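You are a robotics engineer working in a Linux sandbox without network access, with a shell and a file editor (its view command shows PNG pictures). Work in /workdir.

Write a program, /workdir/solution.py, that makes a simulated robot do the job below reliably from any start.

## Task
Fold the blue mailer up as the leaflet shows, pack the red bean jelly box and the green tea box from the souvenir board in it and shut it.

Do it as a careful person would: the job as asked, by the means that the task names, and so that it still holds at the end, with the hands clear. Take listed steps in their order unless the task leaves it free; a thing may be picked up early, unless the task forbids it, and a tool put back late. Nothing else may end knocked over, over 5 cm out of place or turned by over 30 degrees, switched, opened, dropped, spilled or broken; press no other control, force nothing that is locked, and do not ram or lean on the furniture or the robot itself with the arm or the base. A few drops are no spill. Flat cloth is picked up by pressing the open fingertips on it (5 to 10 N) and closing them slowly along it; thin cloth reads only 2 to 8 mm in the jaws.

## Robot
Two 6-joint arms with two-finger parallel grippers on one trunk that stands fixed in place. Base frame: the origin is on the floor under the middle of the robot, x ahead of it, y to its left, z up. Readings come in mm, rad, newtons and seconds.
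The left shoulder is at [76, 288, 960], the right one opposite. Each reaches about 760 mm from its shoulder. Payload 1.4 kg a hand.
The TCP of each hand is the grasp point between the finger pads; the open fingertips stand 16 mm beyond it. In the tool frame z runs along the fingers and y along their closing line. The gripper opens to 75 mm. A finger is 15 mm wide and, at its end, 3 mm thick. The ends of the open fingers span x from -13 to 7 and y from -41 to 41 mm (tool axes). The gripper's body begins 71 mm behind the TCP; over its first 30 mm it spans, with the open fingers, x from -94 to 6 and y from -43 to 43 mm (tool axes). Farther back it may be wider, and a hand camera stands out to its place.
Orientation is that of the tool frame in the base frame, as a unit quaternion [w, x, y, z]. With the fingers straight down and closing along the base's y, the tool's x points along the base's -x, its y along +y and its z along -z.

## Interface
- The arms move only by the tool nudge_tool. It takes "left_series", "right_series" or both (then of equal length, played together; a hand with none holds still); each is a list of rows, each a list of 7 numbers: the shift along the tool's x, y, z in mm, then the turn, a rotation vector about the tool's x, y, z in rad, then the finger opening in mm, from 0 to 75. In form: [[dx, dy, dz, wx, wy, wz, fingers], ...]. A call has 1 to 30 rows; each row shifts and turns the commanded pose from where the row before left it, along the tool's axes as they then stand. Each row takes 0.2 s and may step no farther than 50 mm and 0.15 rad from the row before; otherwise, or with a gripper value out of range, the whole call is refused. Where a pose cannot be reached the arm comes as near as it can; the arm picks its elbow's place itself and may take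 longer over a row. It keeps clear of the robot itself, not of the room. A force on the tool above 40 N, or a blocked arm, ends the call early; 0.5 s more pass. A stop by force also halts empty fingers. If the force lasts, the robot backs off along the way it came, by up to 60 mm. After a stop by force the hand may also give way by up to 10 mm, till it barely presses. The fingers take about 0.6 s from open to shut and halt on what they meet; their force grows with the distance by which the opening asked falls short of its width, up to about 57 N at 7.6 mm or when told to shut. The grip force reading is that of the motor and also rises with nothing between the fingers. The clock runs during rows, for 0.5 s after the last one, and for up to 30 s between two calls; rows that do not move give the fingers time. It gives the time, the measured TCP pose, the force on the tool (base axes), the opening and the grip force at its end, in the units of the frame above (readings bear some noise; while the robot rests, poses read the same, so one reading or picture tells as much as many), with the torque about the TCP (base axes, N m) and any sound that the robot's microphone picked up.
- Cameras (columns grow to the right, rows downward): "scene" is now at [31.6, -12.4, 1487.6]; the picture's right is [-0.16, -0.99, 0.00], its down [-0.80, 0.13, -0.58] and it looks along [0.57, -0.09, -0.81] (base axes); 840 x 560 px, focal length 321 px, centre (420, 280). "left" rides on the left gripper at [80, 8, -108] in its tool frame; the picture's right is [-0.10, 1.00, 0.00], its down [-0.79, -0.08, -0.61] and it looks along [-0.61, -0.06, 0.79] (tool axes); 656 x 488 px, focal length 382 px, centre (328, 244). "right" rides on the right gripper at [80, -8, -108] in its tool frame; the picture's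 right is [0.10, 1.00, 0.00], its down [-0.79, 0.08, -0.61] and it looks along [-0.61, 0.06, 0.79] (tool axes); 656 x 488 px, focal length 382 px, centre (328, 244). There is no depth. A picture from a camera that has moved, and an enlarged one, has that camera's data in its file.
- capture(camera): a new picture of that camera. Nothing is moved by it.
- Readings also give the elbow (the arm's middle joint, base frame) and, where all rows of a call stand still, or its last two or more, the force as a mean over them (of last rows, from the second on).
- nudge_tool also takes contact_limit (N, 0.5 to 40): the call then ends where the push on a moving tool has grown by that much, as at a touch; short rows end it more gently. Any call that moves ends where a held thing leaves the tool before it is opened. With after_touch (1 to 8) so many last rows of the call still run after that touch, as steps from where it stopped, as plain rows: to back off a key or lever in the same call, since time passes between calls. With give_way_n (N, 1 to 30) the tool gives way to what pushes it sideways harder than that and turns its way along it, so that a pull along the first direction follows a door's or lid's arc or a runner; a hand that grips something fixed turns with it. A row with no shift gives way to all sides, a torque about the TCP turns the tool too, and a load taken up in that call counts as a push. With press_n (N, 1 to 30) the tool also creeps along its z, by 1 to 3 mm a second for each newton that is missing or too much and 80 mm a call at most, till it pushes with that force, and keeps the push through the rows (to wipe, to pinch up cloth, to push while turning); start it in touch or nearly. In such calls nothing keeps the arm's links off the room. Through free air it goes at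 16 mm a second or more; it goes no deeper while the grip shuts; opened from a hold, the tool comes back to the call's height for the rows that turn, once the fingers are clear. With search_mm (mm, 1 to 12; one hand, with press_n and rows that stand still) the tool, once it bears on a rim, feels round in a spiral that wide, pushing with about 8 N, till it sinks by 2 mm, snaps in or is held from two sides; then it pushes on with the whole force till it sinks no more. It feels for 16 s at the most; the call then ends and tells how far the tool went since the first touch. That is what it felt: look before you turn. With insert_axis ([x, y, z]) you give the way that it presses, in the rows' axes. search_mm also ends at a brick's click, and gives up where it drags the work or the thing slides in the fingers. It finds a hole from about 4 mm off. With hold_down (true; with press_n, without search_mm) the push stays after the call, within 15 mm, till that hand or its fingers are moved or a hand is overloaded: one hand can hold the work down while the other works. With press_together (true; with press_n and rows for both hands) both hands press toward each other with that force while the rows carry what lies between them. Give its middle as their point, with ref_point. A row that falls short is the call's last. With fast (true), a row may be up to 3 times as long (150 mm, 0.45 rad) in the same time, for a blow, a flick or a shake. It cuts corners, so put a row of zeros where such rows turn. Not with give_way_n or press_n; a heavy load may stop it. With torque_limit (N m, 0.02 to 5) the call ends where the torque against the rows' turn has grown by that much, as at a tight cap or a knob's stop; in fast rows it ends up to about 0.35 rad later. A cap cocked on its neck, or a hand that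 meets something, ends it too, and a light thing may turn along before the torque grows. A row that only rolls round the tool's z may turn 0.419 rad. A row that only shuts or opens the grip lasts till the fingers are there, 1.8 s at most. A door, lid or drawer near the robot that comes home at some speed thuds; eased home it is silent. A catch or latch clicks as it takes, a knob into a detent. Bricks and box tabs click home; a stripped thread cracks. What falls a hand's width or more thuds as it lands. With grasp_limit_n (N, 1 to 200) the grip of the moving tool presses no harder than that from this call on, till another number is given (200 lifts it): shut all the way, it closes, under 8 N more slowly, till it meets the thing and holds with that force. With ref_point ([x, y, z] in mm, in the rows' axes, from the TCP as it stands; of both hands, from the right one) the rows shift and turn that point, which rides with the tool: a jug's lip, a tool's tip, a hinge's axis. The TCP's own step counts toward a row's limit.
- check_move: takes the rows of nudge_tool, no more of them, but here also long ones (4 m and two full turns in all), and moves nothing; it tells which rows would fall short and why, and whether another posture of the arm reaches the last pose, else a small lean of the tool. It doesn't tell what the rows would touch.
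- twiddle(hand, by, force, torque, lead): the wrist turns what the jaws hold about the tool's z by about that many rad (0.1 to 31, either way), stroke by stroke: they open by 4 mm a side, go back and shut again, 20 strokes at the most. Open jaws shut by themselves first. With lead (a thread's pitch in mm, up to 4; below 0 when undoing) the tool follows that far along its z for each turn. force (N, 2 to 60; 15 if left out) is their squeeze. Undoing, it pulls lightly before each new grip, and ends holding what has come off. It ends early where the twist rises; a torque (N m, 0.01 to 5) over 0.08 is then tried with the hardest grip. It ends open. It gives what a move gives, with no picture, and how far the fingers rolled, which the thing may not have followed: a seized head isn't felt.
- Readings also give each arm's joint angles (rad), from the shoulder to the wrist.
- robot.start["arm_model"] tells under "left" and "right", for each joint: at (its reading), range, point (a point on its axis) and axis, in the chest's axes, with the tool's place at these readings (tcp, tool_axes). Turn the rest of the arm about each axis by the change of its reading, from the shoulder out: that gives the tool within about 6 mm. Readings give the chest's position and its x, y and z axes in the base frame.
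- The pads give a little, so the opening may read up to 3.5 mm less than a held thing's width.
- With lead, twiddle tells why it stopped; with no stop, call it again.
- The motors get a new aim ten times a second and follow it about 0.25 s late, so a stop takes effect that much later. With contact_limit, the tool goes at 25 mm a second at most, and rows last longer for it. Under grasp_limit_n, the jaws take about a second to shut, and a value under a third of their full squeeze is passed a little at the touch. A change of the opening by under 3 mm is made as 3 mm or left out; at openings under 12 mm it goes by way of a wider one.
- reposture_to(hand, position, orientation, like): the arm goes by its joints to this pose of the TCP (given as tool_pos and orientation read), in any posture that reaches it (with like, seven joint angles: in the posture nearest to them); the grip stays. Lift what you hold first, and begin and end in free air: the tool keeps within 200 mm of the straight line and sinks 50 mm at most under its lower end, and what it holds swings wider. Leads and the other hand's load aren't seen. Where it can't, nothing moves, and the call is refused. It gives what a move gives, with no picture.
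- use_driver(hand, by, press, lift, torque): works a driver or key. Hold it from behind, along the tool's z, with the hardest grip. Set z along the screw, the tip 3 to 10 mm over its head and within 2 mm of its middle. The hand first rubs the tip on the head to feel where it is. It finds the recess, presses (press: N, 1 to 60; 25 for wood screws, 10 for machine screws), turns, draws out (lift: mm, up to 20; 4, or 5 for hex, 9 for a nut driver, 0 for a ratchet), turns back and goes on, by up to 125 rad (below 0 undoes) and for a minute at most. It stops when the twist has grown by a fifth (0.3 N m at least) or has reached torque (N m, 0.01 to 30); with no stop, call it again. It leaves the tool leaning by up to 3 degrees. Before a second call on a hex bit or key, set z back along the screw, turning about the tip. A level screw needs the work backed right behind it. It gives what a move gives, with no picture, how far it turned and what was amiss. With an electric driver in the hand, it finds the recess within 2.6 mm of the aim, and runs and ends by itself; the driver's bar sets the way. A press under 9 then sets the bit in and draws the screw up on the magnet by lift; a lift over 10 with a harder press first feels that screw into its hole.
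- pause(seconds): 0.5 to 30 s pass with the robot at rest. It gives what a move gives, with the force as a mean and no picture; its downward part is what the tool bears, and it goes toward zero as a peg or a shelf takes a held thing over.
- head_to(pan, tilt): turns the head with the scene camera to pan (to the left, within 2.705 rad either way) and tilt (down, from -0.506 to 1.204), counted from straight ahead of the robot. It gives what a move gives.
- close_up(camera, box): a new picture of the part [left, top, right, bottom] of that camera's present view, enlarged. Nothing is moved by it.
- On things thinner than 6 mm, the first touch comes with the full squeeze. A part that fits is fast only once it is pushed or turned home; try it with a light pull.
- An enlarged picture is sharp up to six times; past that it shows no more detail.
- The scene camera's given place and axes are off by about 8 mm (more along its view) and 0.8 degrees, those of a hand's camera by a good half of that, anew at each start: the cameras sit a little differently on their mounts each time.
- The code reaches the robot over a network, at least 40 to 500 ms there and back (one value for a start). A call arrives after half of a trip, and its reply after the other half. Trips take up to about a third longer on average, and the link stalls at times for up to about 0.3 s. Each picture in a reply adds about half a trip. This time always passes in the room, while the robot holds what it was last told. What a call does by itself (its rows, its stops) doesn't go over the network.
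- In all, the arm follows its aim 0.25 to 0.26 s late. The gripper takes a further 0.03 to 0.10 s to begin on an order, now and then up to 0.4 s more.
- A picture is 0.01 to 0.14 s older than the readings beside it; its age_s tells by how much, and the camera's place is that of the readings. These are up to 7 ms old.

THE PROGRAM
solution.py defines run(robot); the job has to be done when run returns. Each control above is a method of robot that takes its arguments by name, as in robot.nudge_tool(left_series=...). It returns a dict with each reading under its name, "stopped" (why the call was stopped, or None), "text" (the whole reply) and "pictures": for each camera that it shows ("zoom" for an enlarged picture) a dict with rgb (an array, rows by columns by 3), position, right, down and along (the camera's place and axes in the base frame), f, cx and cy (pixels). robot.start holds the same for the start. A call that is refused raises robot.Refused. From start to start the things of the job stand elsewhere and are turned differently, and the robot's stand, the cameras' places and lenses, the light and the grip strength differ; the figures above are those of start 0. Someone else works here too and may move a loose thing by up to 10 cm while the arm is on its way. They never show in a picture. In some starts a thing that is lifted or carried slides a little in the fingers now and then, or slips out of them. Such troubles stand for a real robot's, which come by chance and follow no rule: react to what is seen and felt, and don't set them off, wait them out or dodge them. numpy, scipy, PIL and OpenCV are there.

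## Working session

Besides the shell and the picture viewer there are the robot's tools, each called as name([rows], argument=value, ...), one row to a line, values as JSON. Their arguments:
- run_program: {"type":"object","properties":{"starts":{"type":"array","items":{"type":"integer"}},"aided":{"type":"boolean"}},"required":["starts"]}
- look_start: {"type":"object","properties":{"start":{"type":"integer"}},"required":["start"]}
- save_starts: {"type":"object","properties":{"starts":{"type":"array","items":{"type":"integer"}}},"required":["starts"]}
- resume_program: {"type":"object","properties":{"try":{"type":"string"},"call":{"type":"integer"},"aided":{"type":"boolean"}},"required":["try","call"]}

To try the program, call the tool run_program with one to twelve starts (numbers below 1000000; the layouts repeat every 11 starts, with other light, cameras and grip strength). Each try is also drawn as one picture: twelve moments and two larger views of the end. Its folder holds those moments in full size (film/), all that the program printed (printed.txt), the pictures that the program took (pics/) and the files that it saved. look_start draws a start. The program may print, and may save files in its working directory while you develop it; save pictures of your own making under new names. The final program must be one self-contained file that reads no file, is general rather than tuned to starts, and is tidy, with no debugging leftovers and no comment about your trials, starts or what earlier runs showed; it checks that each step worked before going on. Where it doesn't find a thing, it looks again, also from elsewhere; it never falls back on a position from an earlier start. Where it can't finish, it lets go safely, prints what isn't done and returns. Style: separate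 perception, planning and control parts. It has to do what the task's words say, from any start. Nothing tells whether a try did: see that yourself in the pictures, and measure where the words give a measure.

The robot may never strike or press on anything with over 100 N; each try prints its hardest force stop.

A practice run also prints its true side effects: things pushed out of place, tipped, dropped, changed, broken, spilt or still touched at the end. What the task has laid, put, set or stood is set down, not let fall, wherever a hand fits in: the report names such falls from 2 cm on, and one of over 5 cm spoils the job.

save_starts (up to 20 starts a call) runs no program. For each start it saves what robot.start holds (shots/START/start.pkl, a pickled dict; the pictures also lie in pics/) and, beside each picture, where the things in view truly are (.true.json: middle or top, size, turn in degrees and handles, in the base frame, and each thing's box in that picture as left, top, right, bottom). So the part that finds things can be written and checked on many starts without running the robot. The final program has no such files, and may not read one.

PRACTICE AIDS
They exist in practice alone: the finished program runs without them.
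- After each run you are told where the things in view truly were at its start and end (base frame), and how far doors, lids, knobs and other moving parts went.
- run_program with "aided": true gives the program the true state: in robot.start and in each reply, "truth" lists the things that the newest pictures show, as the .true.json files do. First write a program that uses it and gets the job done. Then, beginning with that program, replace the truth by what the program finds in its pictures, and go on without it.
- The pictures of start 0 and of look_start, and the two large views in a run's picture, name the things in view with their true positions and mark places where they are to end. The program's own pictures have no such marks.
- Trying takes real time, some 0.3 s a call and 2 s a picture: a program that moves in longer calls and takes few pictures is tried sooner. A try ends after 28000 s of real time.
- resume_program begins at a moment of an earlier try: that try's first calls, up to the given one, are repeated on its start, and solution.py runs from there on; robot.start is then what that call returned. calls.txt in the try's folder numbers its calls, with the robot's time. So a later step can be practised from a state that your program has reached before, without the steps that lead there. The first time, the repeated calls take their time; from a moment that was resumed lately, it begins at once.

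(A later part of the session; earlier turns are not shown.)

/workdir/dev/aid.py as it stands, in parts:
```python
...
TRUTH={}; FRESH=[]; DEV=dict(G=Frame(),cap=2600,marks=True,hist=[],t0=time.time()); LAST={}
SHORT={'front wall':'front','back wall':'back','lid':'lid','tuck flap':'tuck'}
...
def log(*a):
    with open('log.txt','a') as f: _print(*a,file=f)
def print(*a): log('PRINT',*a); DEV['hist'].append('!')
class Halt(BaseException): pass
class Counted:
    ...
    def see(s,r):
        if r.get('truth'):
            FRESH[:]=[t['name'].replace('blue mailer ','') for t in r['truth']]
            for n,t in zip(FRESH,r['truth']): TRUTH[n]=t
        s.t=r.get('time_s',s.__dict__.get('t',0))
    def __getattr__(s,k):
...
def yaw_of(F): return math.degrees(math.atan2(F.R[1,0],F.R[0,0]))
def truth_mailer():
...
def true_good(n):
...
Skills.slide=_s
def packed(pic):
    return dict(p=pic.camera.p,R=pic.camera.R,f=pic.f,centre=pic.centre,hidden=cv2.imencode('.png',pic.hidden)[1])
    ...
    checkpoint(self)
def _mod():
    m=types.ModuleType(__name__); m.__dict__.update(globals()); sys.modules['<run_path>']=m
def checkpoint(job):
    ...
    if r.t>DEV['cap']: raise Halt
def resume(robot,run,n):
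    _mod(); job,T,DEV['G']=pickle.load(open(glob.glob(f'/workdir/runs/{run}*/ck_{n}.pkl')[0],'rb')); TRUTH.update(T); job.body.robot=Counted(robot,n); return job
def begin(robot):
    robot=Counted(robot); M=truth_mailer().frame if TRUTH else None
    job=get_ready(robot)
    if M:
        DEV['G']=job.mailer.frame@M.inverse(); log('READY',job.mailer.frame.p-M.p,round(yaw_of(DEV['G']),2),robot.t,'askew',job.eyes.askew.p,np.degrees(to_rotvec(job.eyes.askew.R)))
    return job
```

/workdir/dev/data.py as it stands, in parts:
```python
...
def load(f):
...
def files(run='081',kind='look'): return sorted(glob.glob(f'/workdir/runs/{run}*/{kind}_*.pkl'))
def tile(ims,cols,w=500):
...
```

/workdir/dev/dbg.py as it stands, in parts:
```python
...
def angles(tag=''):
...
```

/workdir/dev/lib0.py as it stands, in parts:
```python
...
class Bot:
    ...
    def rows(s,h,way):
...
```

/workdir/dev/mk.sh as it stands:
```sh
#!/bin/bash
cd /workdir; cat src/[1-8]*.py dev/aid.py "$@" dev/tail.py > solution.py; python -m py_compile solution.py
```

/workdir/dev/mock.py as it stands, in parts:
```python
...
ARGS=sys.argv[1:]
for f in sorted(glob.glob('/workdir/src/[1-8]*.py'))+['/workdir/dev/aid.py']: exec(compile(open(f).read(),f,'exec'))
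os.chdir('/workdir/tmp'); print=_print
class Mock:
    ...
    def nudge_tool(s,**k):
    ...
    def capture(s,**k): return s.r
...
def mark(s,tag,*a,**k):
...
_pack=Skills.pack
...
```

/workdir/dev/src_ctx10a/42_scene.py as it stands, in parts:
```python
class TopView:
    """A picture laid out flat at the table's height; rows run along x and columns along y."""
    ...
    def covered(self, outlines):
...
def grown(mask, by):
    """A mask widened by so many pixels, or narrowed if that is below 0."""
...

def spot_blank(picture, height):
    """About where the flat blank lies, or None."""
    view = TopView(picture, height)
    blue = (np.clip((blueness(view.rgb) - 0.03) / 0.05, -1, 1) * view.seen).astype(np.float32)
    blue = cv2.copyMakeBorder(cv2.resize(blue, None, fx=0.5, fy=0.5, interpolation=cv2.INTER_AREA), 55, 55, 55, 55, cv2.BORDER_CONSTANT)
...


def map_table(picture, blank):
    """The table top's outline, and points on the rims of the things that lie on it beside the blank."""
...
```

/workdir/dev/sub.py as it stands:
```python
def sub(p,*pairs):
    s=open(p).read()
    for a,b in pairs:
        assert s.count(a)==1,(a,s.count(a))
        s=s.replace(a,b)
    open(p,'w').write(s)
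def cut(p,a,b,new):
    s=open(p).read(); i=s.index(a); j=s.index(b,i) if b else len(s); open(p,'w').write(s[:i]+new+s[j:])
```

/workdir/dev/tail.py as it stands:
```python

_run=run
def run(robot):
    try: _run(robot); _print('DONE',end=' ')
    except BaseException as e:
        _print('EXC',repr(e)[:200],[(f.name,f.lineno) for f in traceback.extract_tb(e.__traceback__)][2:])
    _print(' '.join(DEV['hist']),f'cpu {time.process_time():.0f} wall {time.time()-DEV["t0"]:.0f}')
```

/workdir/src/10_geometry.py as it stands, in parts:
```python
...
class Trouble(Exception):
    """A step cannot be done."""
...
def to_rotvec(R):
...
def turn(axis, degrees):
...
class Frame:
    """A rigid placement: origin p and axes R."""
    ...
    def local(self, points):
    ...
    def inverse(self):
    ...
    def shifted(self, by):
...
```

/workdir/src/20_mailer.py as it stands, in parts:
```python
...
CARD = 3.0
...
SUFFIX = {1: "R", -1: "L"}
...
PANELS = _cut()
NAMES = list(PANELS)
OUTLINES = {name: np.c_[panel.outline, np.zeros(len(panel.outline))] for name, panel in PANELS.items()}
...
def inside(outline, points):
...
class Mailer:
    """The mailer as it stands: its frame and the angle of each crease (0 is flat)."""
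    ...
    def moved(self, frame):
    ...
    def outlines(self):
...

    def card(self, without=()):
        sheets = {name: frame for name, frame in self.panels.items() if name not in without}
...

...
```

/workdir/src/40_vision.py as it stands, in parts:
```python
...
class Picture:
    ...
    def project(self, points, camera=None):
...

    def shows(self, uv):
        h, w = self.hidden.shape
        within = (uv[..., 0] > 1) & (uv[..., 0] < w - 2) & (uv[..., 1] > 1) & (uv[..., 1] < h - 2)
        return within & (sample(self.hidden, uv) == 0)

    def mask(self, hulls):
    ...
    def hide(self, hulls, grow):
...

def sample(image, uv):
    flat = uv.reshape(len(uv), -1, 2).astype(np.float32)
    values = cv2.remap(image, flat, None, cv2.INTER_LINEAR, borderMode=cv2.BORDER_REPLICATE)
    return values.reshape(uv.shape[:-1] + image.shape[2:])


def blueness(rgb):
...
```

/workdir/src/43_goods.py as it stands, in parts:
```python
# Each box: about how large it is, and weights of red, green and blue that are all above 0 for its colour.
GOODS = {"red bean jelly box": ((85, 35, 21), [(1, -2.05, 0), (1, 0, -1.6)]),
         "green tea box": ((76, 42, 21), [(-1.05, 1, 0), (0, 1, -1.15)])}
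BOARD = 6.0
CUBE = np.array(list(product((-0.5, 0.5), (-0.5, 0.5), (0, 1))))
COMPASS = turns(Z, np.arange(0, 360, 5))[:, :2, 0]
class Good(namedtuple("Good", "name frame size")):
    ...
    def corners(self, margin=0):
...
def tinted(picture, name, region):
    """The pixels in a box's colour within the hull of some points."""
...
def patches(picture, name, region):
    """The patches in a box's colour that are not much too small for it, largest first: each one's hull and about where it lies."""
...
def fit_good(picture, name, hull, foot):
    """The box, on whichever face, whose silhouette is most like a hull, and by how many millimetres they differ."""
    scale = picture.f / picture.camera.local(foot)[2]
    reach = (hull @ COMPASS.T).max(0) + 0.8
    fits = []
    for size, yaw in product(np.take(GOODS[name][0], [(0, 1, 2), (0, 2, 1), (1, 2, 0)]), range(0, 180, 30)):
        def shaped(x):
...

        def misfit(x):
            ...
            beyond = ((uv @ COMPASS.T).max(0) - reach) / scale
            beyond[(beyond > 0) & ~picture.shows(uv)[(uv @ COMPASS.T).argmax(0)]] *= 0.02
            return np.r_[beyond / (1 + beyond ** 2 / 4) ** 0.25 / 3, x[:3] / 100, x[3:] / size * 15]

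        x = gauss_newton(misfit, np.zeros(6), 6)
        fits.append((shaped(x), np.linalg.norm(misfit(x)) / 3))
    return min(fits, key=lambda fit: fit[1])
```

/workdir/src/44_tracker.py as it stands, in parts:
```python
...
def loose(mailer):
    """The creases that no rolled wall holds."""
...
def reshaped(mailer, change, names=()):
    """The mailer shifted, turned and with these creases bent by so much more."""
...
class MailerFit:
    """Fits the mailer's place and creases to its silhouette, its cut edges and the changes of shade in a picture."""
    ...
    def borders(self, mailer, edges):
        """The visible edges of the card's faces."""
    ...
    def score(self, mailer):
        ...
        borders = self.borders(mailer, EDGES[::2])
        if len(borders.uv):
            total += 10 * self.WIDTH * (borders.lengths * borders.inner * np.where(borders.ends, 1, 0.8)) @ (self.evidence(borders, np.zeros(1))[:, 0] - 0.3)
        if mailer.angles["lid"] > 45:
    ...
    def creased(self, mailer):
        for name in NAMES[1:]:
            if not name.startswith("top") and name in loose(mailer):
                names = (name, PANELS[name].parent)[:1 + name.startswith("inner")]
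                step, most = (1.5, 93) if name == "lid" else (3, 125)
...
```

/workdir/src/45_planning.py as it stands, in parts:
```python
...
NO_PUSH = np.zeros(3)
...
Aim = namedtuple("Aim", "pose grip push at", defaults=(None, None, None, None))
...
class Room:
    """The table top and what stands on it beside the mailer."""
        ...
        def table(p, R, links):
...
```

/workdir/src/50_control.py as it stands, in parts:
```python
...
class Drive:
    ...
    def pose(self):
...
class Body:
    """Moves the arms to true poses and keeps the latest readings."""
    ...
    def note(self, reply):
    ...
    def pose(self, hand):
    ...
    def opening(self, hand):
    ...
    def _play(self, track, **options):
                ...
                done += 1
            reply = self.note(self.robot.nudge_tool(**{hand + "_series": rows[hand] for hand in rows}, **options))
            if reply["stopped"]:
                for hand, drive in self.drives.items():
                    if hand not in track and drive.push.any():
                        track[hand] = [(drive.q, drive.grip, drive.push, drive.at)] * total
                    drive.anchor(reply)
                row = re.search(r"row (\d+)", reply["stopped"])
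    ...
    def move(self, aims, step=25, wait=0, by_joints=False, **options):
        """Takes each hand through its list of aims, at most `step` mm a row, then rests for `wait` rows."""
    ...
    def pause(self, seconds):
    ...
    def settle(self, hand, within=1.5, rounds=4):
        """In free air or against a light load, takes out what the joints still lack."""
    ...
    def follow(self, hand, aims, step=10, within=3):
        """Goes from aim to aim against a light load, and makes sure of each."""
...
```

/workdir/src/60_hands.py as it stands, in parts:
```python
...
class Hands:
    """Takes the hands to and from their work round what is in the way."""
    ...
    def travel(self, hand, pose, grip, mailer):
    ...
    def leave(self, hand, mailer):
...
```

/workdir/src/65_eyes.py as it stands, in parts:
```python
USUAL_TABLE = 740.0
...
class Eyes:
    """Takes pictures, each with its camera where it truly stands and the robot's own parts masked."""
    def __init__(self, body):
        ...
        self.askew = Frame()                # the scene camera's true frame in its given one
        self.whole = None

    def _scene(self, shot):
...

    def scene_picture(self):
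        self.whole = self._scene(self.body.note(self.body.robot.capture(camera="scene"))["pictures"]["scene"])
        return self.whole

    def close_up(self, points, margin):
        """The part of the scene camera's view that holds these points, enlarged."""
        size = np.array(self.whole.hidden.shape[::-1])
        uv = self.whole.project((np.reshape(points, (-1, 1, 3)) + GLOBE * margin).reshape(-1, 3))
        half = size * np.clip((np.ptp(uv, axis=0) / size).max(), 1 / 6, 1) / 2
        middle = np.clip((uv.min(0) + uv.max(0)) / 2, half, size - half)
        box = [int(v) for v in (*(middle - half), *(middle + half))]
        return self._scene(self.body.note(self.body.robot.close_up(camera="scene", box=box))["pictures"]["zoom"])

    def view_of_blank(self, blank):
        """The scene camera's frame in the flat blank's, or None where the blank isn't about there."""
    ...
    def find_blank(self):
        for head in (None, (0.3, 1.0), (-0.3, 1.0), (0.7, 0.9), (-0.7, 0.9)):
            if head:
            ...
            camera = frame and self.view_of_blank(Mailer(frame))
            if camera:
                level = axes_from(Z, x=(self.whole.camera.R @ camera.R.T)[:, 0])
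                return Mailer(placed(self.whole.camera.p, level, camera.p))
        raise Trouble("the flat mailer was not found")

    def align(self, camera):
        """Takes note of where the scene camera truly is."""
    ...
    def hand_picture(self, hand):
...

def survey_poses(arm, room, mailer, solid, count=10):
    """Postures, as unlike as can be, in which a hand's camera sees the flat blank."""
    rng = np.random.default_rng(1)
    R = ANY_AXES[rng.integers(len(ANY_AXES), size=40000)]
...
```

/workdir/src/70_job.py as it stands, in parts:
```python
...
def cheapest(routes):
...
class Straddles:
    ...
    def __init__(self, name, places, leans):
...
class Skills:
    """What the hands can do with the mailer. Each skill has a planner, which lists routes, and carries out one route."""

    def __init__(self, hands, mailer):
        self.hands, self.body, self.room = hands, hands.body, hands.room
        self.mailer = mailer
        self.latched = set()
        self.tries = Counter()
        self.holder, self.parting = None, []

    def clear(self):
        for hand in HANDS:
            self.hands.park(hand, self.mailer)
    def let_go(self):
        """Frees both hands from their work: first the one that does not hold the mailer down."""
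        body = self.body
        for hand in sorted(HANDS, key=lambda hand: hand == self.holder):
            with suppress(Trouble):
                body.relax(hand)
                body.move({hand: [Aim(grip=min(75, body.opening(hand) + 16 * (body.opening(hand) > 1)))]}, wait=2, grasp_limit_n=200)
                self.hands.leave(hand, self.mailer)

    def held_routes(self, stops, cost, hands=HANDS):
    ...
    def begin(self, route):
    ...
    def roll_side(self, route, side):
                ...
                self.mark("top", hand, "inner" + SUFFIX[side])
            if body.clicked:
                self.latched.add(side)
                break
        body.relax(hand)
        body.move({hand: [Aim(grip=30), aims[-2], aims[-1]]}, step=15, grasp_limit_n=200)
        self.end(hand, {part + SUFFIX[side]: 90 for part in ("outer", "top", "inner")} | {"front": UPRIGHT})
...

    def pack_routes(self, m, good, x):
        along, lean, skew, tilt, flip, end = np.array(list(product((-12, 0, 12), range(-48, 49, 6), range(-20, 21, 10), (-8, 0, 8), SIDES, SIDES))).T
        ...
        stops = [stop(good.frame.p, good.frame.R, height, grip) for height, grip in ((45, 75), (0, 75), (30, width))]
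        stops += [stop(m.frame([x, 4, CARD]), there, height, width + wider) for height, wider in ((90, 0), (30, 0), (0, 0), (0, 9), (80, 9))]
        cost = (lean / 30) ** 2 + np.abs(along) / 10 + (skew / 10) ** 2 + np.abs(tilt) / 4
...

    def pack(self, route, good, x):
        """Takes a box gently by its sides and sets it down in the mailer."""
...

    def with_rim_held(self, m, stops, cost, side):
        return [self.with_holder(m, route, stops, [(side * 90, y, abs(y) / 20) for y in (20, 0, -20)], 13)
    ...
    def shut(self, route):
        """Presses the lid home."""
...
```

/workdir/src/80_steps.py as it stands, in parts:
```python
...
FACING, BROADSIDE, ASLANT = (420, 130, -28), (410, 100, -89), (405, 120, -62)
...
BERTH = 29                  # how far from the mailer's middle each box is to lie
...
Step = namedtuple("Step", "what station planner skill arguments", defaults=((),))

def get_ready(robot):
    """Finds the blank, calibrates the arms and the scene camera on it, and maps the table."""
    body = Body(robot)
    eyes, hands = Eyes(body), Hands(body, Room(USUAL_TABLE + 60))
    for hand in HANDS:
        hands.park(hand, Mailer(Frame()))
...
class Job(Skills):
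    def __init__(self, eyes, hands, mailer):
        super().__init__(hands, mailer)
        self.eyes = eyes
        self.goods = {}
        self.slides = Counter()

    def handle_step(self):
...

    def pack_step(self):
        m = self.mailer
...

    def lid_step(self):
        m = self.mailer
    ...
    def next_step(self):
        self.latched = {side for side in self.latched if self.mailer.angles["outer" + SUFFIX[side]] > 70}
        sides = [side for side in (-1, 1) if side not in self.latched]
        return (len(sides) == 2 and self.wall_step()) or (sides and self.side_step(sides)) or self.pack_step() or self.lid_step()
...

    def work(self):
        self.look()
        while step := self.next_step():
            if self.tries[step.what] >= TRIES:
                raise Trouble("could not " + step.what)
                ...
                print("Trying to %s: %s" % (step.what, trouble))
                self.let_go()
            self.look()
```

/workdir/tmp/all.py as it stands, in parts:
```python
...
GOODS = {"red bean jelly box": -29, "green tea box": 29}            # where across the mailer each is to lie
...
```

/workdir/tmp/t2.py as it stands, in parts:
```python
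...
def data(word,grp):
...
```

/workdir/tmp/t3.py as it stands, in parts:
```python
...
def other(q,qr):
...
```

```bash
cd /workdir && python - <<'E'
exec(open('dev/sub.py').read())
sub('src/43_goods.py',('(1, -2.05, 0)','(1, -1.9, 0)'),('.max(0) + 0.8','.max(0) + 1.5'),
('np.linalg.norm(misfit(x)) / 3))','np.linalg.norm(misfit(x)) / 3 + 0.3 * (size[2] > size.min())))'))
cut('src/42_scene.py','def spot_blank','def map_table','''def spot_mailer(picture, mailer, yaws):
    """About where a mailer of this shape stands, turned by one of these angles, or None."""
    view, eye = TopView(picture, mailer.frame.p[2]), picture.camera.p
    blue = (np.clip((blueness(view.rgb) - 0.03) / 0.05, -1, 1) * view.seen).astype(np.float32)
    blue = cv2.copyMakeBorder(cv2.resize(blue, None, fx=0.5, fy=0.5, interpolation=cv2.INTER_AREA), 65, 65, 65, 65, cv2.BORDER_CONSTANT)
    best, frame = 0.35, None
    for yaw in yaws:
        turned = mailer.moved(mailer.frame.turned(turn(Z, yaw), mailer.frame.p))
        shadows = [eye + (outline - eye) * (eye[2] - mailer.frame.p[2]) / (eye[2] - outline[:, 2:]) for outline in turned.outlines()]
        shape = view.covered(shadow - mailer.frame.p + view.points[130, 130] for shadow in shadows)[:261:2, :261:2]
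        template = (2.0 * shape - grown(shape, 5)).astype(np.float32)
        _, score, _, (column, row) = cv2.minMaxLoc(cv2.matchTemplate(blue, template, cv2.TM_CCORR) / np.abs(template).sum())
        if score > best:
            best, frame = score, Frame(view.points[2 * row, 2 * column], turned.frame.R)
    return frame


''')
p='src/65_eyes.py'
sub(p,('        self.whole = None\n','''        self.head = self.home = tuple(body.reply["head pan, tilt"])
        self.whole = None
'''),
('''    def scene_picture(self):
        self.whole = self._scene(self.body.note(self.body.robot.capture(camera="scene"))["pictures"]["scene"])
        return self.whole
''','''    def scene_picture(self):
        self.whole = self._scene(self.body.note(self.body.robot.capture(camera="scene"))["pictures"]["scene"])
        return self.whole

    def look_round(self):
        """Scene pictures with the head as usual, then turned other ways."""
        for head in (self.home, (0.3, 1.0), (-0.3, 1.0), (0.7, 0.9), (-0.7, 0.9)):
            if head != self.head:
                self.head = head
                self.body.note(self.body.robot.head_to(pan=head[0], tilt=head[1]))
                self.body.pause(1)
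            yield self.scene_picture()
'''))
cut(p,'        for head in (None,','            if camera:','''        for whole in self.look_round():
            frame = spot_mailer(whole, Mailer(Frame([400, 0, USUAL_TABLE])), range(0, 360, 3))
            camera = frame and self.view_of_blank(Mailer(frame))
''')
sub(p,('''            if camera:
''','''            if camera:
                self.home = self.head
'''),
('''    def align(self''','''    def view_of_mailer(self, likely, frame):
        """The mailer as it stands near a frame, and what share of its outline was found."""
        likely = [mailer.moved(frame) for mailer in likely]
        return MailerFit(self.close_up(np.vstack([mailer.card().points[::9] for mailer in likely]), 50), likely).best()

    def find_mailer(self, meant, before):
        """The mailer as it stands after a step, which may or may not have done what it was meant to."""
        likely = [meant, before][:1 + (meant.angles != before.angles)]
        for whole in self.look_round():
            views = [self.view_of_mailer(likely, meant.frame)]
            for mailer in (meant, before):
                frame = views[-1][1] < 0.7 and spot_mailer(whole, mailer, range(-60, 61, 3))
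                if frame:
                    views.append(self.view_of_mailer(likely, frame))
            mailer, share = max(views, key=lambda view: view[1])
            if share > 0.45:
                return mailer
        raise Trouble("the mailer was lost from sight")

    def view_of_good(self, name, spot, reach, table, mailer):
        """The box within reach of a spot, or None."""
        for _, near in patches(self.close_up(spot, reach), name, table):
            picture = self.close_up(near, 70)
            for hull, middle in patches(picture, name, table):
                picture.hide(mailer.screens(picture.camera.p, middle), 6)
                under = CARD if inside(PANELS["floor"].outline, mailer.frame.local([middle]))[0] else BOARD
                good, misfit = fit_good(picture, name, hull, np.r_[middle[:2], table[0, 2] + under])
                if misfit < 2:
                    return good

    def find_good(self, name, last, table, mailer):
        """Looks for a box where it was last known to be, if anywhere, and then all over the table."""
        spots = np.array(list(product((400, 640), (-130, 130, -390, 390, -650, 650), table[:1, 2])))
        for whole in self.look_round():
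            places = [(last.frame.p, 110)] if last else []
            for spot, reach in places + [(spot, 170) for spot in spots]:
                good = whole.holds(whole.project(spot)) and self.view_of_good(name, spot, reach, table, mailer)
                if good:
                    return good

    def align(self'''))
sub('src/40_vision.py',('''    def shows(self, uv):
        h, w = self.hidden.shape
        within = (uv[..., 0] > 1) & (uv[..., 0] < w - 2) & (uv[..., 1] > 1) & (uv[..., 1] < h - 2)
        return within & (sample(self.hidden, uv) == 0)
''','''    def holds(self, uv):
        h, w = self.hidden.shape
        return (uv[..., 0] > 1) & (uv[..., 0] < w - 2) & (uv[..., 1] > 1) & (uv[..., 1] < h - 2)

    def shows(self, uv):
        return self.holds(uv) & (sample(self.hidden, uv) == 0)
'''))
sub('src/20_mailer.py',('''    def card(self''','''    def screens(self, eye, point):
        """The outlines of the panels whose planes pass between an eye and a point."""
        return [frame(OUTLINES[name]) for name, frame in self.panels.items() if frame.local(eye)[2] * frame.local(point)[2] < 0]

    def card(self'''))
E
python dev/gds.py 081 | tail -2 | head -1; python -c "
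import pickle; print(list(pickle.load(open('shots/0/start.pkl','rb')).keys()))"
cat > tmp/a.py <<'E'
exec(open('/workdir/dev/data.py').read())
rng=np.random.default_rng(0)
for f in files('081')[3::10]:
    d=load(f); T=d['true']; g=reshaped(d['guess'].moved(Frame([*T.frame.p[:2],d['guess'].frame.p[2]],T.frame.R)),[*(turn(Z,rng.uniform(0,360))@X*rng.uniform(50,100))[:2],rng.uniform(-15,15)])
    m,share=MailerFit(d['p'],[g]).best(); t=time.time(); fr=spot_mailer(d['p'],g,range(-60,61,3))
    print(f"{share:.2f}/{np.linalg.norm(m.frame.p-T.frame.p):.0f}",fr and f"{np.linalg.norm(fr.p-T.frame.p):.0f},{np.degrees(to_rotvec(fr.R@T.frame.R.T)[2]):.0f}",end=' | ')
print(time.time()-t)
E
OMP_NUM_THREADS=1 python tmp/a.py; sed -n '/^class Room/,/def strain/p' src/45_planning.py
```

```text
58 [-0.   0.3  0.   0.3 -1.  -1.1  1.   0.3] [ 4.9  2.1  1.   2.   5.7 12.6 12.6  1.1] 0.05243372917175293
['stopped', 'text', 'time_s', 'left_tool_pos', 'left_orientation', 'left_force', 'left_wrist_torque', 'left_grip_width', 'left_grasp_force', 'left_joint angles', 'left_elbow', 'right_tool_pos', 'right_orientation', 'right_force', 'right_wrist_torque', 'right_grip_width', 'right_grasp_force', 'right_joint angles', 'right_elbow', 'chest position', 'chest axes', 'head pan, tilt', 'pictures', 'arm_model']
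0.71/0 1,1 | 0.74/0 5,0 | 0.19/104 1,-2 | 0.34/14 6,0 | 0.83/1 9,4 | 0.91/0 9,1 | 0.17/83 13,1 | 0.83/1 7,4 | 0.83/2 3,-0 | class Room:
    """The table top and what stands on it beside the mailer."""

    def __init__(self, table, outline=((0, -900), (900, -900), (900, 900), (0, 900))):
        self.table, self.outline = table, np.array(outline, np.float32)
        self.things = NOTHING

    def support(self, points):
        """How far inside the table's edge these points lie, at least."""
        return min(cv2.pointPolygonTest(self.outline, (float(x), float(y)), True) for x, y, _ in np.atleast_2d(points))

    def clearance(self, points):
        """How far these points are from the things on the table."""
        return np.min(cKDTree(points).query(self.things[:, :3])[0] - self.things[:, 3], initial=100)

    def strain(self, arm, p, R, opening, card, solid, berth=0.0, leeway=7):Traceback (most recent call last):
  File "/workdir/tmp/a.py", line 5, in <module>
    m,share=MailerFit(d['p'],[g]).best(); t=time.time(); fr=spot_mailer(d['p'],g,range(-60,61,3))
            ~~~~~~~~~~~~~~~~~~~~~~~~~~^^
  File "/workdir/src/44_tracker.py", line 184, in best
    mailer = max((self.refined(self.creased(self.placed(other)))[0] for other in self.likely), key=self.score)
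  File "/workdir/src/44_tracker.py", line 184, in <genexpr>
    mailer = max((self.refined(self.creased(self.placed(other)))[0] for other in self.likely), key=self.score)
                               ~~~~~~~~~~~~^^^^^^^^^^^^^^^^^^^^
  File "/workdir/src/44_tracker.py", line 154, in creased
    mailer = max([mailer] + [plausible(mailer.frame, mailer.angles | dict.fromkeys(names, a)) for a in angles], key=self.score)
  File "/workdir/src/44_tracker.py", line 126, in score
    total += 50 * (sample(self.maps, uv)[:, 0] - 1) @ self.picture.shows(uv)
                   ~~~~~~^^^^^^^^^^^^^^^
  File "/workdir/src/40_vision.py", line 36, in sample
    flat = uv.reshape(len(uv), -1, 2).astype(np.float32)
           ~~~~~~~~~~^^^^^^^^^^^^^^^^
ValueError: cannot reshape array of size 0 into shape (0,newaxis,2)
```

```bash
cd /workdir && python - <<'E'
exec(open('dev/sub.py').read())
sub('src/40_vision.py',('''def sample(image, uv):
''','''def sample(image, uv):
    if not uv.size:
        return np.zeros(uv.shape[:-1] + image.shape[2:])
'''))
sub('src/44_tracker.py',('''            if not name.startswith("top") and name in loose(mailer):
''','''            if name.startswith("outer") or name in loose(mailer) and not name.startswith("top"):
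'''),('''        if len(borders.uv):
            total +=''','''        total +='''))
E
OMP_NUM_THREADS=1 python tmp/a.py & cat > tmp/b.py <<'E'
exec(open('/workdir/dev/data.py').read())
ims=[]
for s in range(10):
    d=load(files(f'081_start{s}','goods')[0]); p=d['p']; z=d['guess'].frame.p[2]; table=np.c_[d['outline'],np.full(len(d['outline']),z)]; name=list(GOODS)[0]
    im=d['raw'].copy(); k=tinted(p,name,table); im[k&~grown(k,-1)]=(0,255,255); u,v=p.project(d['goods'][name][0]+Z*10).astype(int); ims.append(np.pad(im,((110,110),(110,110),(0,0)))[v:v+220,u:u+220])
tile(ims,5,280)
E
python tmp/b.py; wait
```

```text
0.71/0 1,1 | 0.74/0 5,0 | 0.19/104 1,-2 | 0.34/14 6,0 | 0.83/1 9,4 | 0.91/0 9,1 | 0.17/83 13,1 | 0.86/1 7,4 | 0.83/2 3,-0 | 0.25/96 5,2 | 0.86/1 4,1 | 0.68/2 10,0 | 0.08/52 4,1 | 0.68/8 9,-2 | 0.78/2 11,-0 | 0.83/1 3,1 | 0.22/73 4,3 | 0.25/96 12,-1 | 0.71/1 6,-1 | 0.87/1 3,-1 | 0.92/1 4,-0 | 0.08570075035095215
```

View /workdir/tmp/m.png

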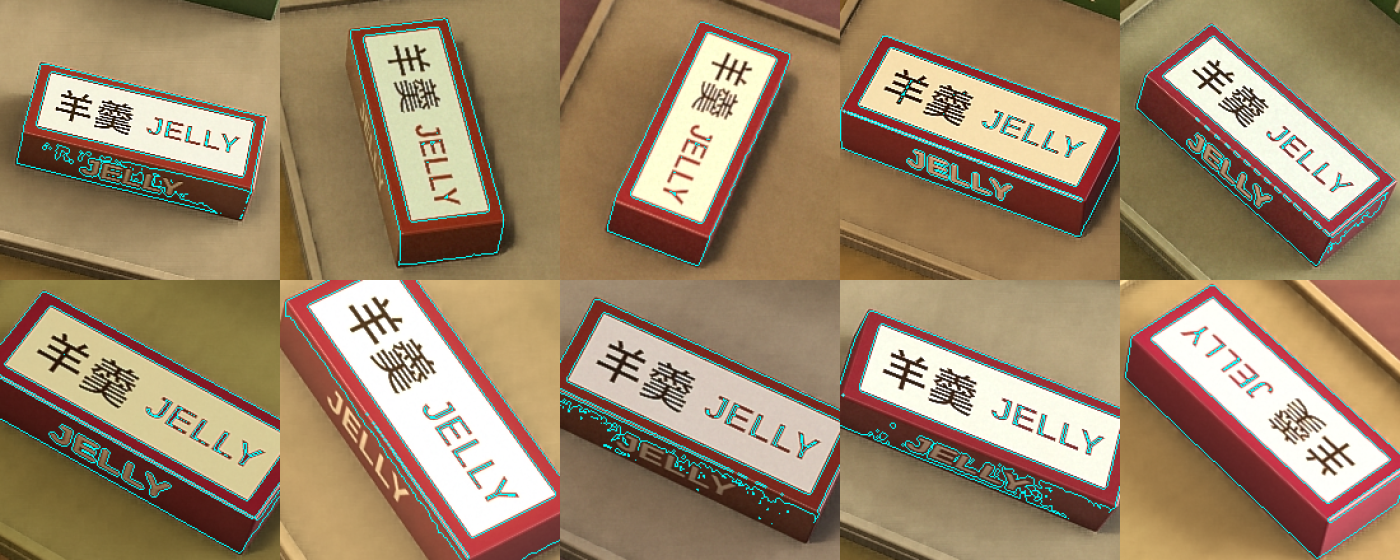

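```bash
cd /workdir && cp -r src dev/src_ctx11a && python - <<'E'
exec(open('dev/sub.py').read())
p='src/43_goods.py'
sub(p,('[(0, 1, 2), (0, 2, 1), (1, 2, 0)]','[(0, 1, 2), (0, 2, 1)]'),
('''            beyond[(beyond > 0) & ~picture.shows(uv)[(uv @ COMPASS.T).argmax(0)]] *= 0.02
''','''            plain = np.where(picture.shows(uv), 0.3 + 0.7 * CUBE[:, 2], 0.02)          # its foot mirrors what it stands on
            beyond *= np.where(beyond > 0, plain[(uv @ COMPASS.T).argmax(0)], 1)
'''),('The box, on whichever face, whose','The box, flat or on its side, whose'))
p='src/65_eyes.py'
sub(p,('''        return MailerFit(self.close_up(np.vstack([mailer.card().points[::9] for mailer in likely]), 50), likely).best()
''','''        mailer, share = MailerFit(self.close_up(np.vstack([mailer.card().points[::9] for mailer in likely]), 50), likely).best()
        return mailer, share if np.linalg.norm(mailer.frame.p - frame.p) < 45 else 0
'''),('views[-1][1] < 0.7 and','views[-1][1] < 0.6 and'),
('''    def find_good(self, name, last, table, mailer):
        """Looks for a box where it was last known to be, if anywhere, and then all over the table."""''','''    def find_good(self, name, likely, table, mailer):
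        """Looks for a box at some likely spots, and then all over the table."""'''),
('''            places = [(last.frame.p, 110)] if last else []
            for spot, reach in places + [(spot, 170) for spot in spots]:
''','''            for spot, reach in [(spot, 110) for spot in likely] + [(spot, 170) for spot in spots]:
'''),
('''

def survey_poses''','''
    def is_under_hand(self, hand, good):
        """Whether the hand's camera shows a box where it was seen before."""
        picture = self.hand_picture(hand)
        expected = (picture.mask([good.corners()]) > 0) & (picture.hidden == 0)
        near, around = (tinted(picture, good.name, good.corners(margin)) for margin in (11, 35))
        filled = cv2.contourArea(cv2.convexHull(np.argwhere(near))) if near.any() else 0
        return filled >= 0.5 * expected.sum() and (around & ~near).sum() <= 0.15 * near.sum()


def survey_poses'''))
sub('src/50_control.py',('''            reply = self.note(self.robot.nudge_tool(**{hand + "_series": rows[hand] for hand in rows}, **options))
''','''            try:
                reply = self.note(self.robot.nudge_tool(**{hand + "_series": rows[hand] for hand in rows}, **options))
            except self.robot.Refused as refusal:
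                self.adrift.update(rows)
                raise Trouble("a move was refused: %s" % refusal) from refusal
'''))
p='src/70_job.py'
sub(p,('''    def __init__(self, hands, mailer):
        self.hands, self.body, self.room = hands, hands.body, hands.room
''','''    def __init__(self, eyes, hands, mailer):
        self.eyes, self.hands, self.body, self.room = eyes, hands, hands.body, hands.room
'''),('''        self.holder, self.parting = None, []
''','''        self.holder, self.parting = None, []
        self.doubted = np.zeros(3)          # where a hand's camera last missed a box
'''),
('''        body = self.body
        hand, aims = self.begin(route)
        for aim in aims[1:-2]:
            body.follow(hand, [aim], within=4)
            self.mark("r", hand, "inner" + SUFFIX[side])
        body.clicked = False
''','''        body = self.body
        hand, aims = self.begin(route)
        body.clicked = False
        for aim in aims[1:-2]:
            body.follow(hand, [aim], within=4)
            self.mark("r", hand, "inner" + SUFFIX[side])
'''),
('''            if body.clicked:
                self.latched.add(side)
                break
''','''            if body.clicked:
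                break
        if body.clicked or self.mailer.angles["outer" + SUFFIX[side]] > ROLLED:
            self.latched.add(side)
'''),
('def pack_routes(self, m, good, x):','def pack_routes(self, m, good, berth):'),
('m.frame([x, 4, CARD]), there','m.frame(berth), there'))
cut(p,'    def pack(self','    def with_rim_held','''    def pack(self, route, good, _):
        """Takes a box gently by its sides and sets it down in the mailer, or back where it was if it can't get there."""
        m, body = self.mailer, self.body
        _, hand, aims, _ = route
        self.hands.travel(hand, aims[0].pose, 75, m)
        body.settle(hand)
        self.mark("above", hand)
        if np.linalg.norm(good.frame.p - self.doubted) > 5 and not self.eyes.is_under_hand(hand, good):
            self.doubted = good.frame.p
            raise Trouble("the box is not where it was seen")
        body.follow(hand, aims[1:2], within=2)
        body.move({hand: [Aim(grip=max(good.size[1:]) + 14)]})
        body.move({hand: [Aim(grip=0)]}, wait=9, grasp_limit_n=6)
        self.mark("gripped", hand)
        try:
            self.check_held(hand, good)
            body.move({hand: [Aim(aims[2].pose), Aim(aims[2].pose.shifted(Z * 30))]}, step=12)
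            self.check_held(hand, good)
            self.hands.travel(hand, aims[3].pose, 0, m)
            body.settle(hand)
            self.mark("carried", hand)
            self.check_held(hand, good)
            body.follow(hand, [Aim(aims[4].pose)], within=2)
            self.mark("over", hand)
            self.check_held(hand, good)
        except Trouble:
            if body.opening(hand) > 12:
                self.hands.travel(hand, aims[2].pose, 0, m)
                self.set_down(hand, aims[1].pose)
            raise
        self.set_down(hand, aims[5].pose)
        self.hands.leave(hand, m)

    def check_held(self, hand, good):
        if not 12 < self.body.opening(hand) < max(good.size[1:]) + 10:
            raise Trouble("the box is not in the fingers as it should be")

    def set_down(self, hand, pose):
        body = self.body
        body.move({hand: [Aim(pose), Aim(push=-Z * 3)]}, step=6)
        self.mark("down", hand)
        body.move({hand: [Aim(pose, min(75, body.opening(hand) + 10), NO_PUSH), Aim(), Aim(), Aim(pose.shifted(Z * 80))]}, step=10, grasp_limit_n=200)
        self.mark("off", hand)

''')
p='src/80_steps.py'
sub(p,('''        super().__init__(hands, mailer)
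        self.eyes = eyes
        self.goods = {}
        self.slides = Counter()
''','''        super().__init__(eyes, hands, mailer)
        self.seen = mailer
        self.loose = dict.fromkeys(GOODS)
        self.packed = {}                    # each packed box's corners in the mailer's frame
        self.slides = Counter()

    def look(self):
        for _ in range(3):
            with suppress(Trouble):
                self.clear()
                break
            self.let_go()
        self.mailer = self.seen = self.eyes.find_mailer(self.mailer, self.seen)
        self.latched = {side for side in self.latched if self.mailer.angles["outer" + SUFFIX[side]] > ROLLED}
        if len(self.latched) == 2:
            self.look_for_goods()

    def look_for_goods(self):
        m, eyes = self.mailer, self.eyes
        table = np.c_[self.room.outline, np.full(len(self.room.outline), self.room.table)]
        for name, last in list(self.loose.items()):
            screened = last and sample(eyes.whole.mask(m.outlines()), eyes.whole.project(last.corners())).mean() > 100
            if screened and not self.tries["pack the " + name]:
                continue
            good = self.loose[name] = eyes.find_good(name, [m.frame.p, last.frame.p] if last else [], table, m)
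            if good and inside(PANELS["floor"].outline, m.frame.local([good.frame.p]))[0]:
                self.packed[name] = m.frame.local(self.loose.pop(name).corners())
'''),
('''        self.latched = {side for side in self.latched if self.mailer.angles["outer" + SUFFIX[side]] > 70}
''',''),
('''    def work(self):
        self.look()
''','''    def work(self):
        self.look_for_goods()
        self.look()
'''),
('''                self.let_go()
            self.look()
''','''                self.let_go()
            self.look()

    def undone(self):
        parts = ["the mailer is not folded up"] * (len(self.latched) < 2) + ["the %s is not packed" % name for name in self.loose]
        return ", ".join(parts + ["the lid is not shut"])


def run(robot):
    body, job = Body(robot), None
    eyes, hands = Eyes(body), Hands(body, Room(USUAL_TABLE + 60))
    try:
        job = get_ready(eyes, hands)
        job.work()
        print("The mailer is folded up, packed and shut.")
    except (Trouble, robot.Refused) as trouble:
        job = job or Job(eyes, hands, Mailer(Frame()))
        job.let_go()
        with suppress(Trouble):
            job.clear()
        print("Gave up (%s): %s." % (trouble, job.undone()))
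'''),
('''def get_ready(robot):''','def get_ready(eyes, hands):'),
('''    body = Body(robot)
    eyes, hands = Eyes(body), Hands(body, Room(USUAL_TABLE + 60))
    for hand''','    for hand'))
cut(p,'    def pack_step','    def lid_step','''    def berth(self, good):
        """Where in the mailer a box is to lie: beside the other one, or on it if that leaves no room."""
        if not self.packed:
            def cost(x):
                return sum(min(50, cheapest(self.pack_routes(self.mailer, box, (x if box is good else -x, 4, CARD))).cost) for box in self.loose.values())

            return min(BERTH, -BERTH, key=cost), 4, CARD
        (other,) = self.packed.values()
        side = -np.sign(other[:, 0].mean())
        x = max(BERTH, (side * other[:, 0]).max() + good.size[1] / 2 + 10)
        return (side * x, 4, CARD) if x + good.size[1] / 2 < 70 else (other[:, 0].mean(), 4, other[:, 2].max())

    def pack_step(self):
        for name, good in self.loose.items():
            if not good:
                raise Trouble("the %s was not found" % name)
            return Step("pack the " + name, ASLANT, self.pack_routes, self.pack, (good, self.berth(good)))

''')
p='dev/aid.py'
cut(p,'def packed(pic)','def _mod','''_pinit=Picture.__init__
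def _pi(self,shot): _pinit(self,shot); DEV['pic']=(self,shot['rgb'])
Picture.__init__=_pi
def packed():
    pic,raw=DEV['pic']; return dict(p=pic.camera.p,R=pic.camera.R,f=pic.f,centre=pic.centre,hidden=cv2.imencode('.png',pic.hidden)[1],png=cv2.imencode('.png',raw)[1])
def flat(m): return (m.frame.p.copy(),m.frame.R,dict(m.angles))
def keep(kind,job,**more):
    n=job.body.robot.n
    pickle.dump(dict(pic=packed(),n=n,true=flat(truth_mailer()) if TRUTH else None,seen=flat(job.mailer),fresh=[SHORT.get(x,x) for x in FRESH],latched=set(job.latched),
        goods={g:(true_good(g).frame.p,true_good(g).frame.R,true_good(g).size) for g in GOODS if g in TRUTH},last=DEV['hist'][-1:],outline=job.room.outline)|more,open(f'{kind}_{n:04d}.pkl','wb'))
def wrap(cls,name,after):
    f=getattr(cls,name)
    def g(self,*a): r=f(self,*a); after(self,r,*a); return r
    setattr(cls,name,g)
SAW={}
def _vm(self,r,likely,frame):
    m,share=r; keep('look',DEV['job'],guess=flat(likely[0].moved(frame)),seen=flat(m))
    now=dict(m.angles,x=m.frame.p[0],y=m.frame.p[1],yaw=yaw_of(m.frame)); ch={k:v for k,v in now.items() if abs(v-SAW.get(k,0))>2.5}; SAW.update(ch); err=''
    if TRUTH:
        T=truth_mailer(); e=np.r_[T.frame.local(m.frame.p)[:2],np.degrees(to_rotvec(m.frame.R@T.frame.R.T)[2]),[m.angles[n]-T.angles[n] for n in NAMES[1:]]]
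        err=' '.join(f"{n}{v:+.0f}" for n,v in zip(['x','y','yaw']+NAMES[1:],e) if abs(v)>{'x':2.5,'y':2.5,'yaw':1,'top':15,'inn':15}.get(n[:3],6) and (n in('x','y','yaw') or n in [SHORT.get(x) for x in FRESH]))
    log(f'SAW #{self.body.robot.n} {share:.2f}',' '.join(f"{k}={v:.0f}" for k,v in sorted(ch.items())),'ERR '*bool(err)+err)
wrap(Eyes,'view_of_mailer',_vm)
def _fg(self,g,name,*a):
    keep('goods',DEV['job']); log('GOOD',name[:3],g and (g.frame.p[:2],round(yaw_of(g.frame)),g.size),'err',g and name in TRUTH and g.frame.p-true_good(name).frame.p)
wrap(Eyes,'find_good',_fg)
def _uh(self,r,hand,g): keep('under',DEV['job'],good=(g.name,g.frame.p,g.frame.R,g.size),ok=r)
wrap(Eyes,'is_under_hand',_uh)
wrap(Job,'look',lambda self,r:checkpoint(self))
''')
cut(p,'def resume',None,'''def resume(robot,run,n):
    _mod(); job,T,DEV['G']=pickle.load(open(glob.glob(f'/workdir/runs/{run}*/ck_{n}.pkl')[0],'rb')); job.body.robot=Counted(robot,n); DEV['job']=job
    if robot.start.get('truth'): TRUTH.update(T|TRUTH)
    return job
_ready=get_ready
def get_ready(eyes,hands):
    M=truth_mailer().frame if TRUTH else None
    job=DEV['job']=_ready(eyes,hands)
    if M:
        M2=truth_mailer().frame; DEV['G']=job.mailer.frame@M2.inverse(); log('READY',job.mailer.frame.p-M2.p,M2.p-M.p,round(yaw_of(DEV['G']),2),eyes.body.robot.t)
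    return job
_main=run
def run(robot): _main(Counted(robot))
''')
sub(p,("def print(*a): log('PRINT',*a); DEV['hist'].append('!')","def print(*a): log('PRINT',*a); DEV['hist'].append('!' if a[0].startswith('Trying') else a[0][:90])"),
("s.t=r.get('time_s',s.__dict__.get('t',0))","s.t=r.get('time_s') or r.get('time') or s.__dict__.get('t',0)"))
E
echo "TRIES=5" > dev/e42.py; cat dev/mock.py; df -h /workdir | tail -1; du -sh runs
```

```text
# kinematic dry run of the whole job: python dev/mock.py start...
import sys,os,time,glob,json,pickle,traceback
ARGS=sys.argv[1:]
for f in sorted(glob.glob('/workdir/src/[1-8]*.py'))+['/workdir/dev/aid.py']: exec(compile(open(f).read(),f,'exec'))
os.chdir('/workdir/tmp'); print=_print
class Mock:
    class Refused(Exception): pass
    def __init__(s,n):
        s.start=pickle.load(open(f'/workdir/shots/{n}/start.pkl','rb')); s.r=dict(s.start); s.arms={h:Arm(h) for h in HANDS}; s.t=0; s.n=0
        for t in json.load(open(f'/workdir/shots/{n}/pics/000_scene.true.json'))['things']: TRUTH[t['name'].replace('blue mailer ','')]=t
    def nudge_tool(s,**k):
        s.n+=1; s.t+=0.7+0.2*max(len(k.get(h+'_series',[])) for h in HANDS); s.r=dict(s.r,stopped=None)
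        for h,a in s.arms.items():
            P=a.read_pose(a.joints(s.r)); assert len(k.get(h+'_series',[]))<=30
            for r in k.get(h+'_series',[]):
                assert np.linalg.norm(r[:3])<=50 and np.linalg.norm(r[3:6])<=.15 and 0<=r[6]<=75,r
                P=P@Frame(r[:3],from_rotvec(r[3:6])); q,m,_=a.postures(P.p[None],P.R[None]); q=q[0]; z=a.side
                if m[0]<-0.02: print('  MOCK beyond limit',h,s.n,m,q)
                s.r[h+'_joint angles']=[-z*q[0],q[1],0,q[2],q[3],z*q[4]+math.pi/2,-z*q[5]]; s.r[h+'_grip_width']=max(r[6],2)
        return s.r
    def capture(s,**k): return s.r
    def pause(s,seconds): s.t+=seconds; return s.r
def begin(robot):
    b=Body(robot); e=Eyes(b); m=truth_mailer(); p=e.scene_picture(); F=spot_blank(p,m.frame.p[2])
    if F: p.camera=m.frame@F.inverse()@p.camera
    o,rims=map_table(p,m); k=np.argmax(o[:,1]-3*o[:,0]); o=cv2.convexHull(np.vstack([o,[[950,max(650,o[k,1])],[o[k,0]+30,max(650,o[k,1])]]]).astype(np.float32))[:,0]
    room=Room(m.frame.p[2],o); room.things=balls(rims+Z*8,0); job=Job(e,Hands(b,room),m); job.goods={n:true_good(n) for n in GOODS}; return job
def mark(s,tag,*a,**k):
    if tag.startswith('STEP'):
        w,c=tag[5:].split(':'); w=w.split(); c=c.split(); print(f"{w[0][:3]}-{w[-1][:5]}:{c[0][0]}{float(c[1]):.0f}"+(f'+{float(c[2])-float(c[1]):.0f}' if float(c[2])>float(c[1])+1 else ''),end=' ',flush=True)
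Skills.mark=mark; Job.look=lambda s:s.clear()
def _s(s,g): print(f'({g.p[0]:.0f},{g.p[1]:.0f},{yaw_of(g):.0f})',end=' '); o=s.mailer.frame; ok=_slide(s,g); s.goods={n:g._replace(frame=s.mailer.frame@o.inverse()@g.frame) if np.linalg.norm(g.frame.p-o.p)<60 else g for n,g in s.goods.items()}; return ok
Skills.slide=_s
_pack=Skills.pack
def _p(s,route,good,x): s.goods[good.name]=good._replace(frame=s.mailer.frame@Frame([x,4,3],turn(Z,90)))
Skills.pack=_p
Body.clicked=property(lambda s:True,lambda s,v:None); Body.miss=lambda s,h:np.zeros(3); TRIES=5
for n in ARGS:
    r=Mock(int(n)); t=time.time(); print('start',n,end=' ')
    try: begin(r).work(); print('ok',end=' ')
    except Exception as e: print('EXC',repr(e)[:200],[(f.name,f.lineno) for f in traceback.extract_tb(e.__traceback__)][1:])
    print(f'{r.n} calls {r.t:.0f}s cpu {time.time()-t:.0f}')
/dev/vda        252G  3.6G   78G   5% /
2.0G	runs
```

```bash
cd /workdir && python - <<'E'
exec(open('dev/sub.py').read())
sub('src/80_steps.py',('''                return sum(min(50, cheapest(self.pack_routes(self.mailer, box, (x if box is good else -x, 4, CARD))).cost) for box in self.loose.values())
''','''                return sum(min(50, cheapest(self.pack_routes(self.mailer, box, (x if box is good else -x, 4, CARD))).cost)
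                           for box in self.loose.values() if box)
'''))
sub('dev/aid.py',("s.t=r.get('time_s') or r.get('time') or s.__dict__.get('t',0)","s.t=max([s.__dict__.get('t',0)]+[v for k,v in r.items() if k.startswith('time') and isinstance(v,float)])\n        if s.n==2: log({k:str(v)[:30] for k,v in r.items() if 'left' not in k and 'right' not in k})"))
sub('dev/mock.py',('spot_blank(p,m.frame.p[2])','spot_mailer(p,m,range(0,360,3))'),('job.goods={','job.loose={'),
('Job.look=lambda s:s.clear()','Job.look=lambda s:s.clear(); Job.look_for_goods=lambda s:0; Eyes.is_under_hand=lambda *a:True; Skills.check_held=lambda *a:0'),
('s.goods={n:g._replace(frame=s.mailer.frame@o.inverse()@g.frame) if np.linalg.norm(g.frame.p-o.p)<60 else g for n,g in s.goods.items()}; ',''),
('s.goods[good.name]=good._replace(frame=s.mailer.frame@Frame([x,4,3],turn(Z,90)))','_pack(s,route,good,x); s.packed[good.name]=s.loose.pop(good.name)._replace(frame=Frame(x,turn(Z,90))).corners()'))
E
export OMP_NUM_THREADS=1; (python dev/mock.py 0 > tmp/o0.txt 2>&1 &  python dev/mock.py 4 > tmp/o1.txt 2>&1; wait; cat tmp/o0.txt tmp/o1.txt)
cat > tmp/a.py <<'E'
# the Eyes code on a saved start, with enlargements made from the start picture
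exec(open('/workdir/dev/data.py').read())
class R:
    def __init__(s,n): s.start=pickle.load(open(f'/workdir/shots/{n}/start.pkl','rb')); s.k=0
    def capture(s,camera): return s.start
    def head_to(s,**k): print('head',end=' '); return s.start
    def pause(s,**k): return s.start
    def close_up(s,camera,box):
        s.k+=1; p=dict(s.start['pictures']['scene']); l,t,r,b=box; k=840/(r-l); p.update(rgb=cv2.resize(p['rgb'][t:b,l:r],None,fx=k,fy=k,interpolation=cv2.INTER_CUBIC),f=p['f']*k,cx=(p['cx']-l)*k,cy=(p['cy']-t)*k); return dict(pictures=dict(zoom=p))
for n in (1,6):
    r=R(n); e=Eyes(Body(r)); m=e.find_blank(); o,_=map_table(e.whole,m); j=Job(e,Hands(e.body,Room(m.frame.p[2],o)),m); j.clear=lambda:0
    j.look_for_goods(); print(r.k,[g and (g.frame.p,g.size) for g in j.loose.values()]); j.look(); print(j.mailer.frame.p-m.frame.p,{k:round(v) for k,v in j.mailer.angles.items() if v}); j.look_for_goods(); print([g and e.is_under_hand('right',g) for g in j.loose.values()])
E
python tmp/a.py
```

```text
start 0 rai-front:l3 rai-tuck:linf (435,105,-28) rai-tuck:l0 lif-lid:l5 fol-wall:l6 fol-wall:l3 fol-bearL:l21 (410,125,-89) fol-bearL:l1 fol-bearR:r1 fol-fearL:l-0 fol-fearR:r-0 rai-L:l3 rol-L:l5 rai-R:r2 rol-R:r1 pac-box:r2 pac-box:r3 fol-wingL:l3 fol-wingR:r2 ben-flap:l1 tuc-in:l4 shu-lid:l0 ok 369 calls 934s cpu 26
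start 4 rai-front:r1 rai-tuck:linf (450,80,-28) rai-tuck:l1 lif-lid:l6 fol-wall:l7 fol-wall:l4 fol-bearL:l9 (425,100,-89) fol-bearL:l0 fol-bearR:r1 fol-fearL:l-0 fol-fearR:r-0 rai-L:l2 rol-L:l4 rai-R:r2 rol-R:r1 pac-box:r2 pac-box:r2 fol-wingL:l3 fol-wingR:r2 ben-flap:l1 tuc-in:l5 shu-lid:l0 ok 366 calls 916s cpu 29
head head head head head 83 [None, (array([ 599.5, -164. ,  746.1]), array([72.5, 40.7, 20.5]))]
[-6.9  2.1  0. ] {'front': 9, 'fearR': -1, 'bearR': 1, 'fearL': -3, 'outerL': 10, 'topL': -7}
head head head head head [None, np.True_]
5 [(array([443.1, -79.8, 754.1]), array([78.9, 32.4, 20.6])), (array([ 495. , -152.7,  754.1]), array([73.8, 40.1, 20.5]))]
[1.5 0.5 0. ] {'fearL': 1, 'bearL': 3, 'wingL': 2}
[np.True_, np.True_]
```

```bash
cd /workdir && dev/mk.sh dev/e42.py
```

```text
(no output)
```

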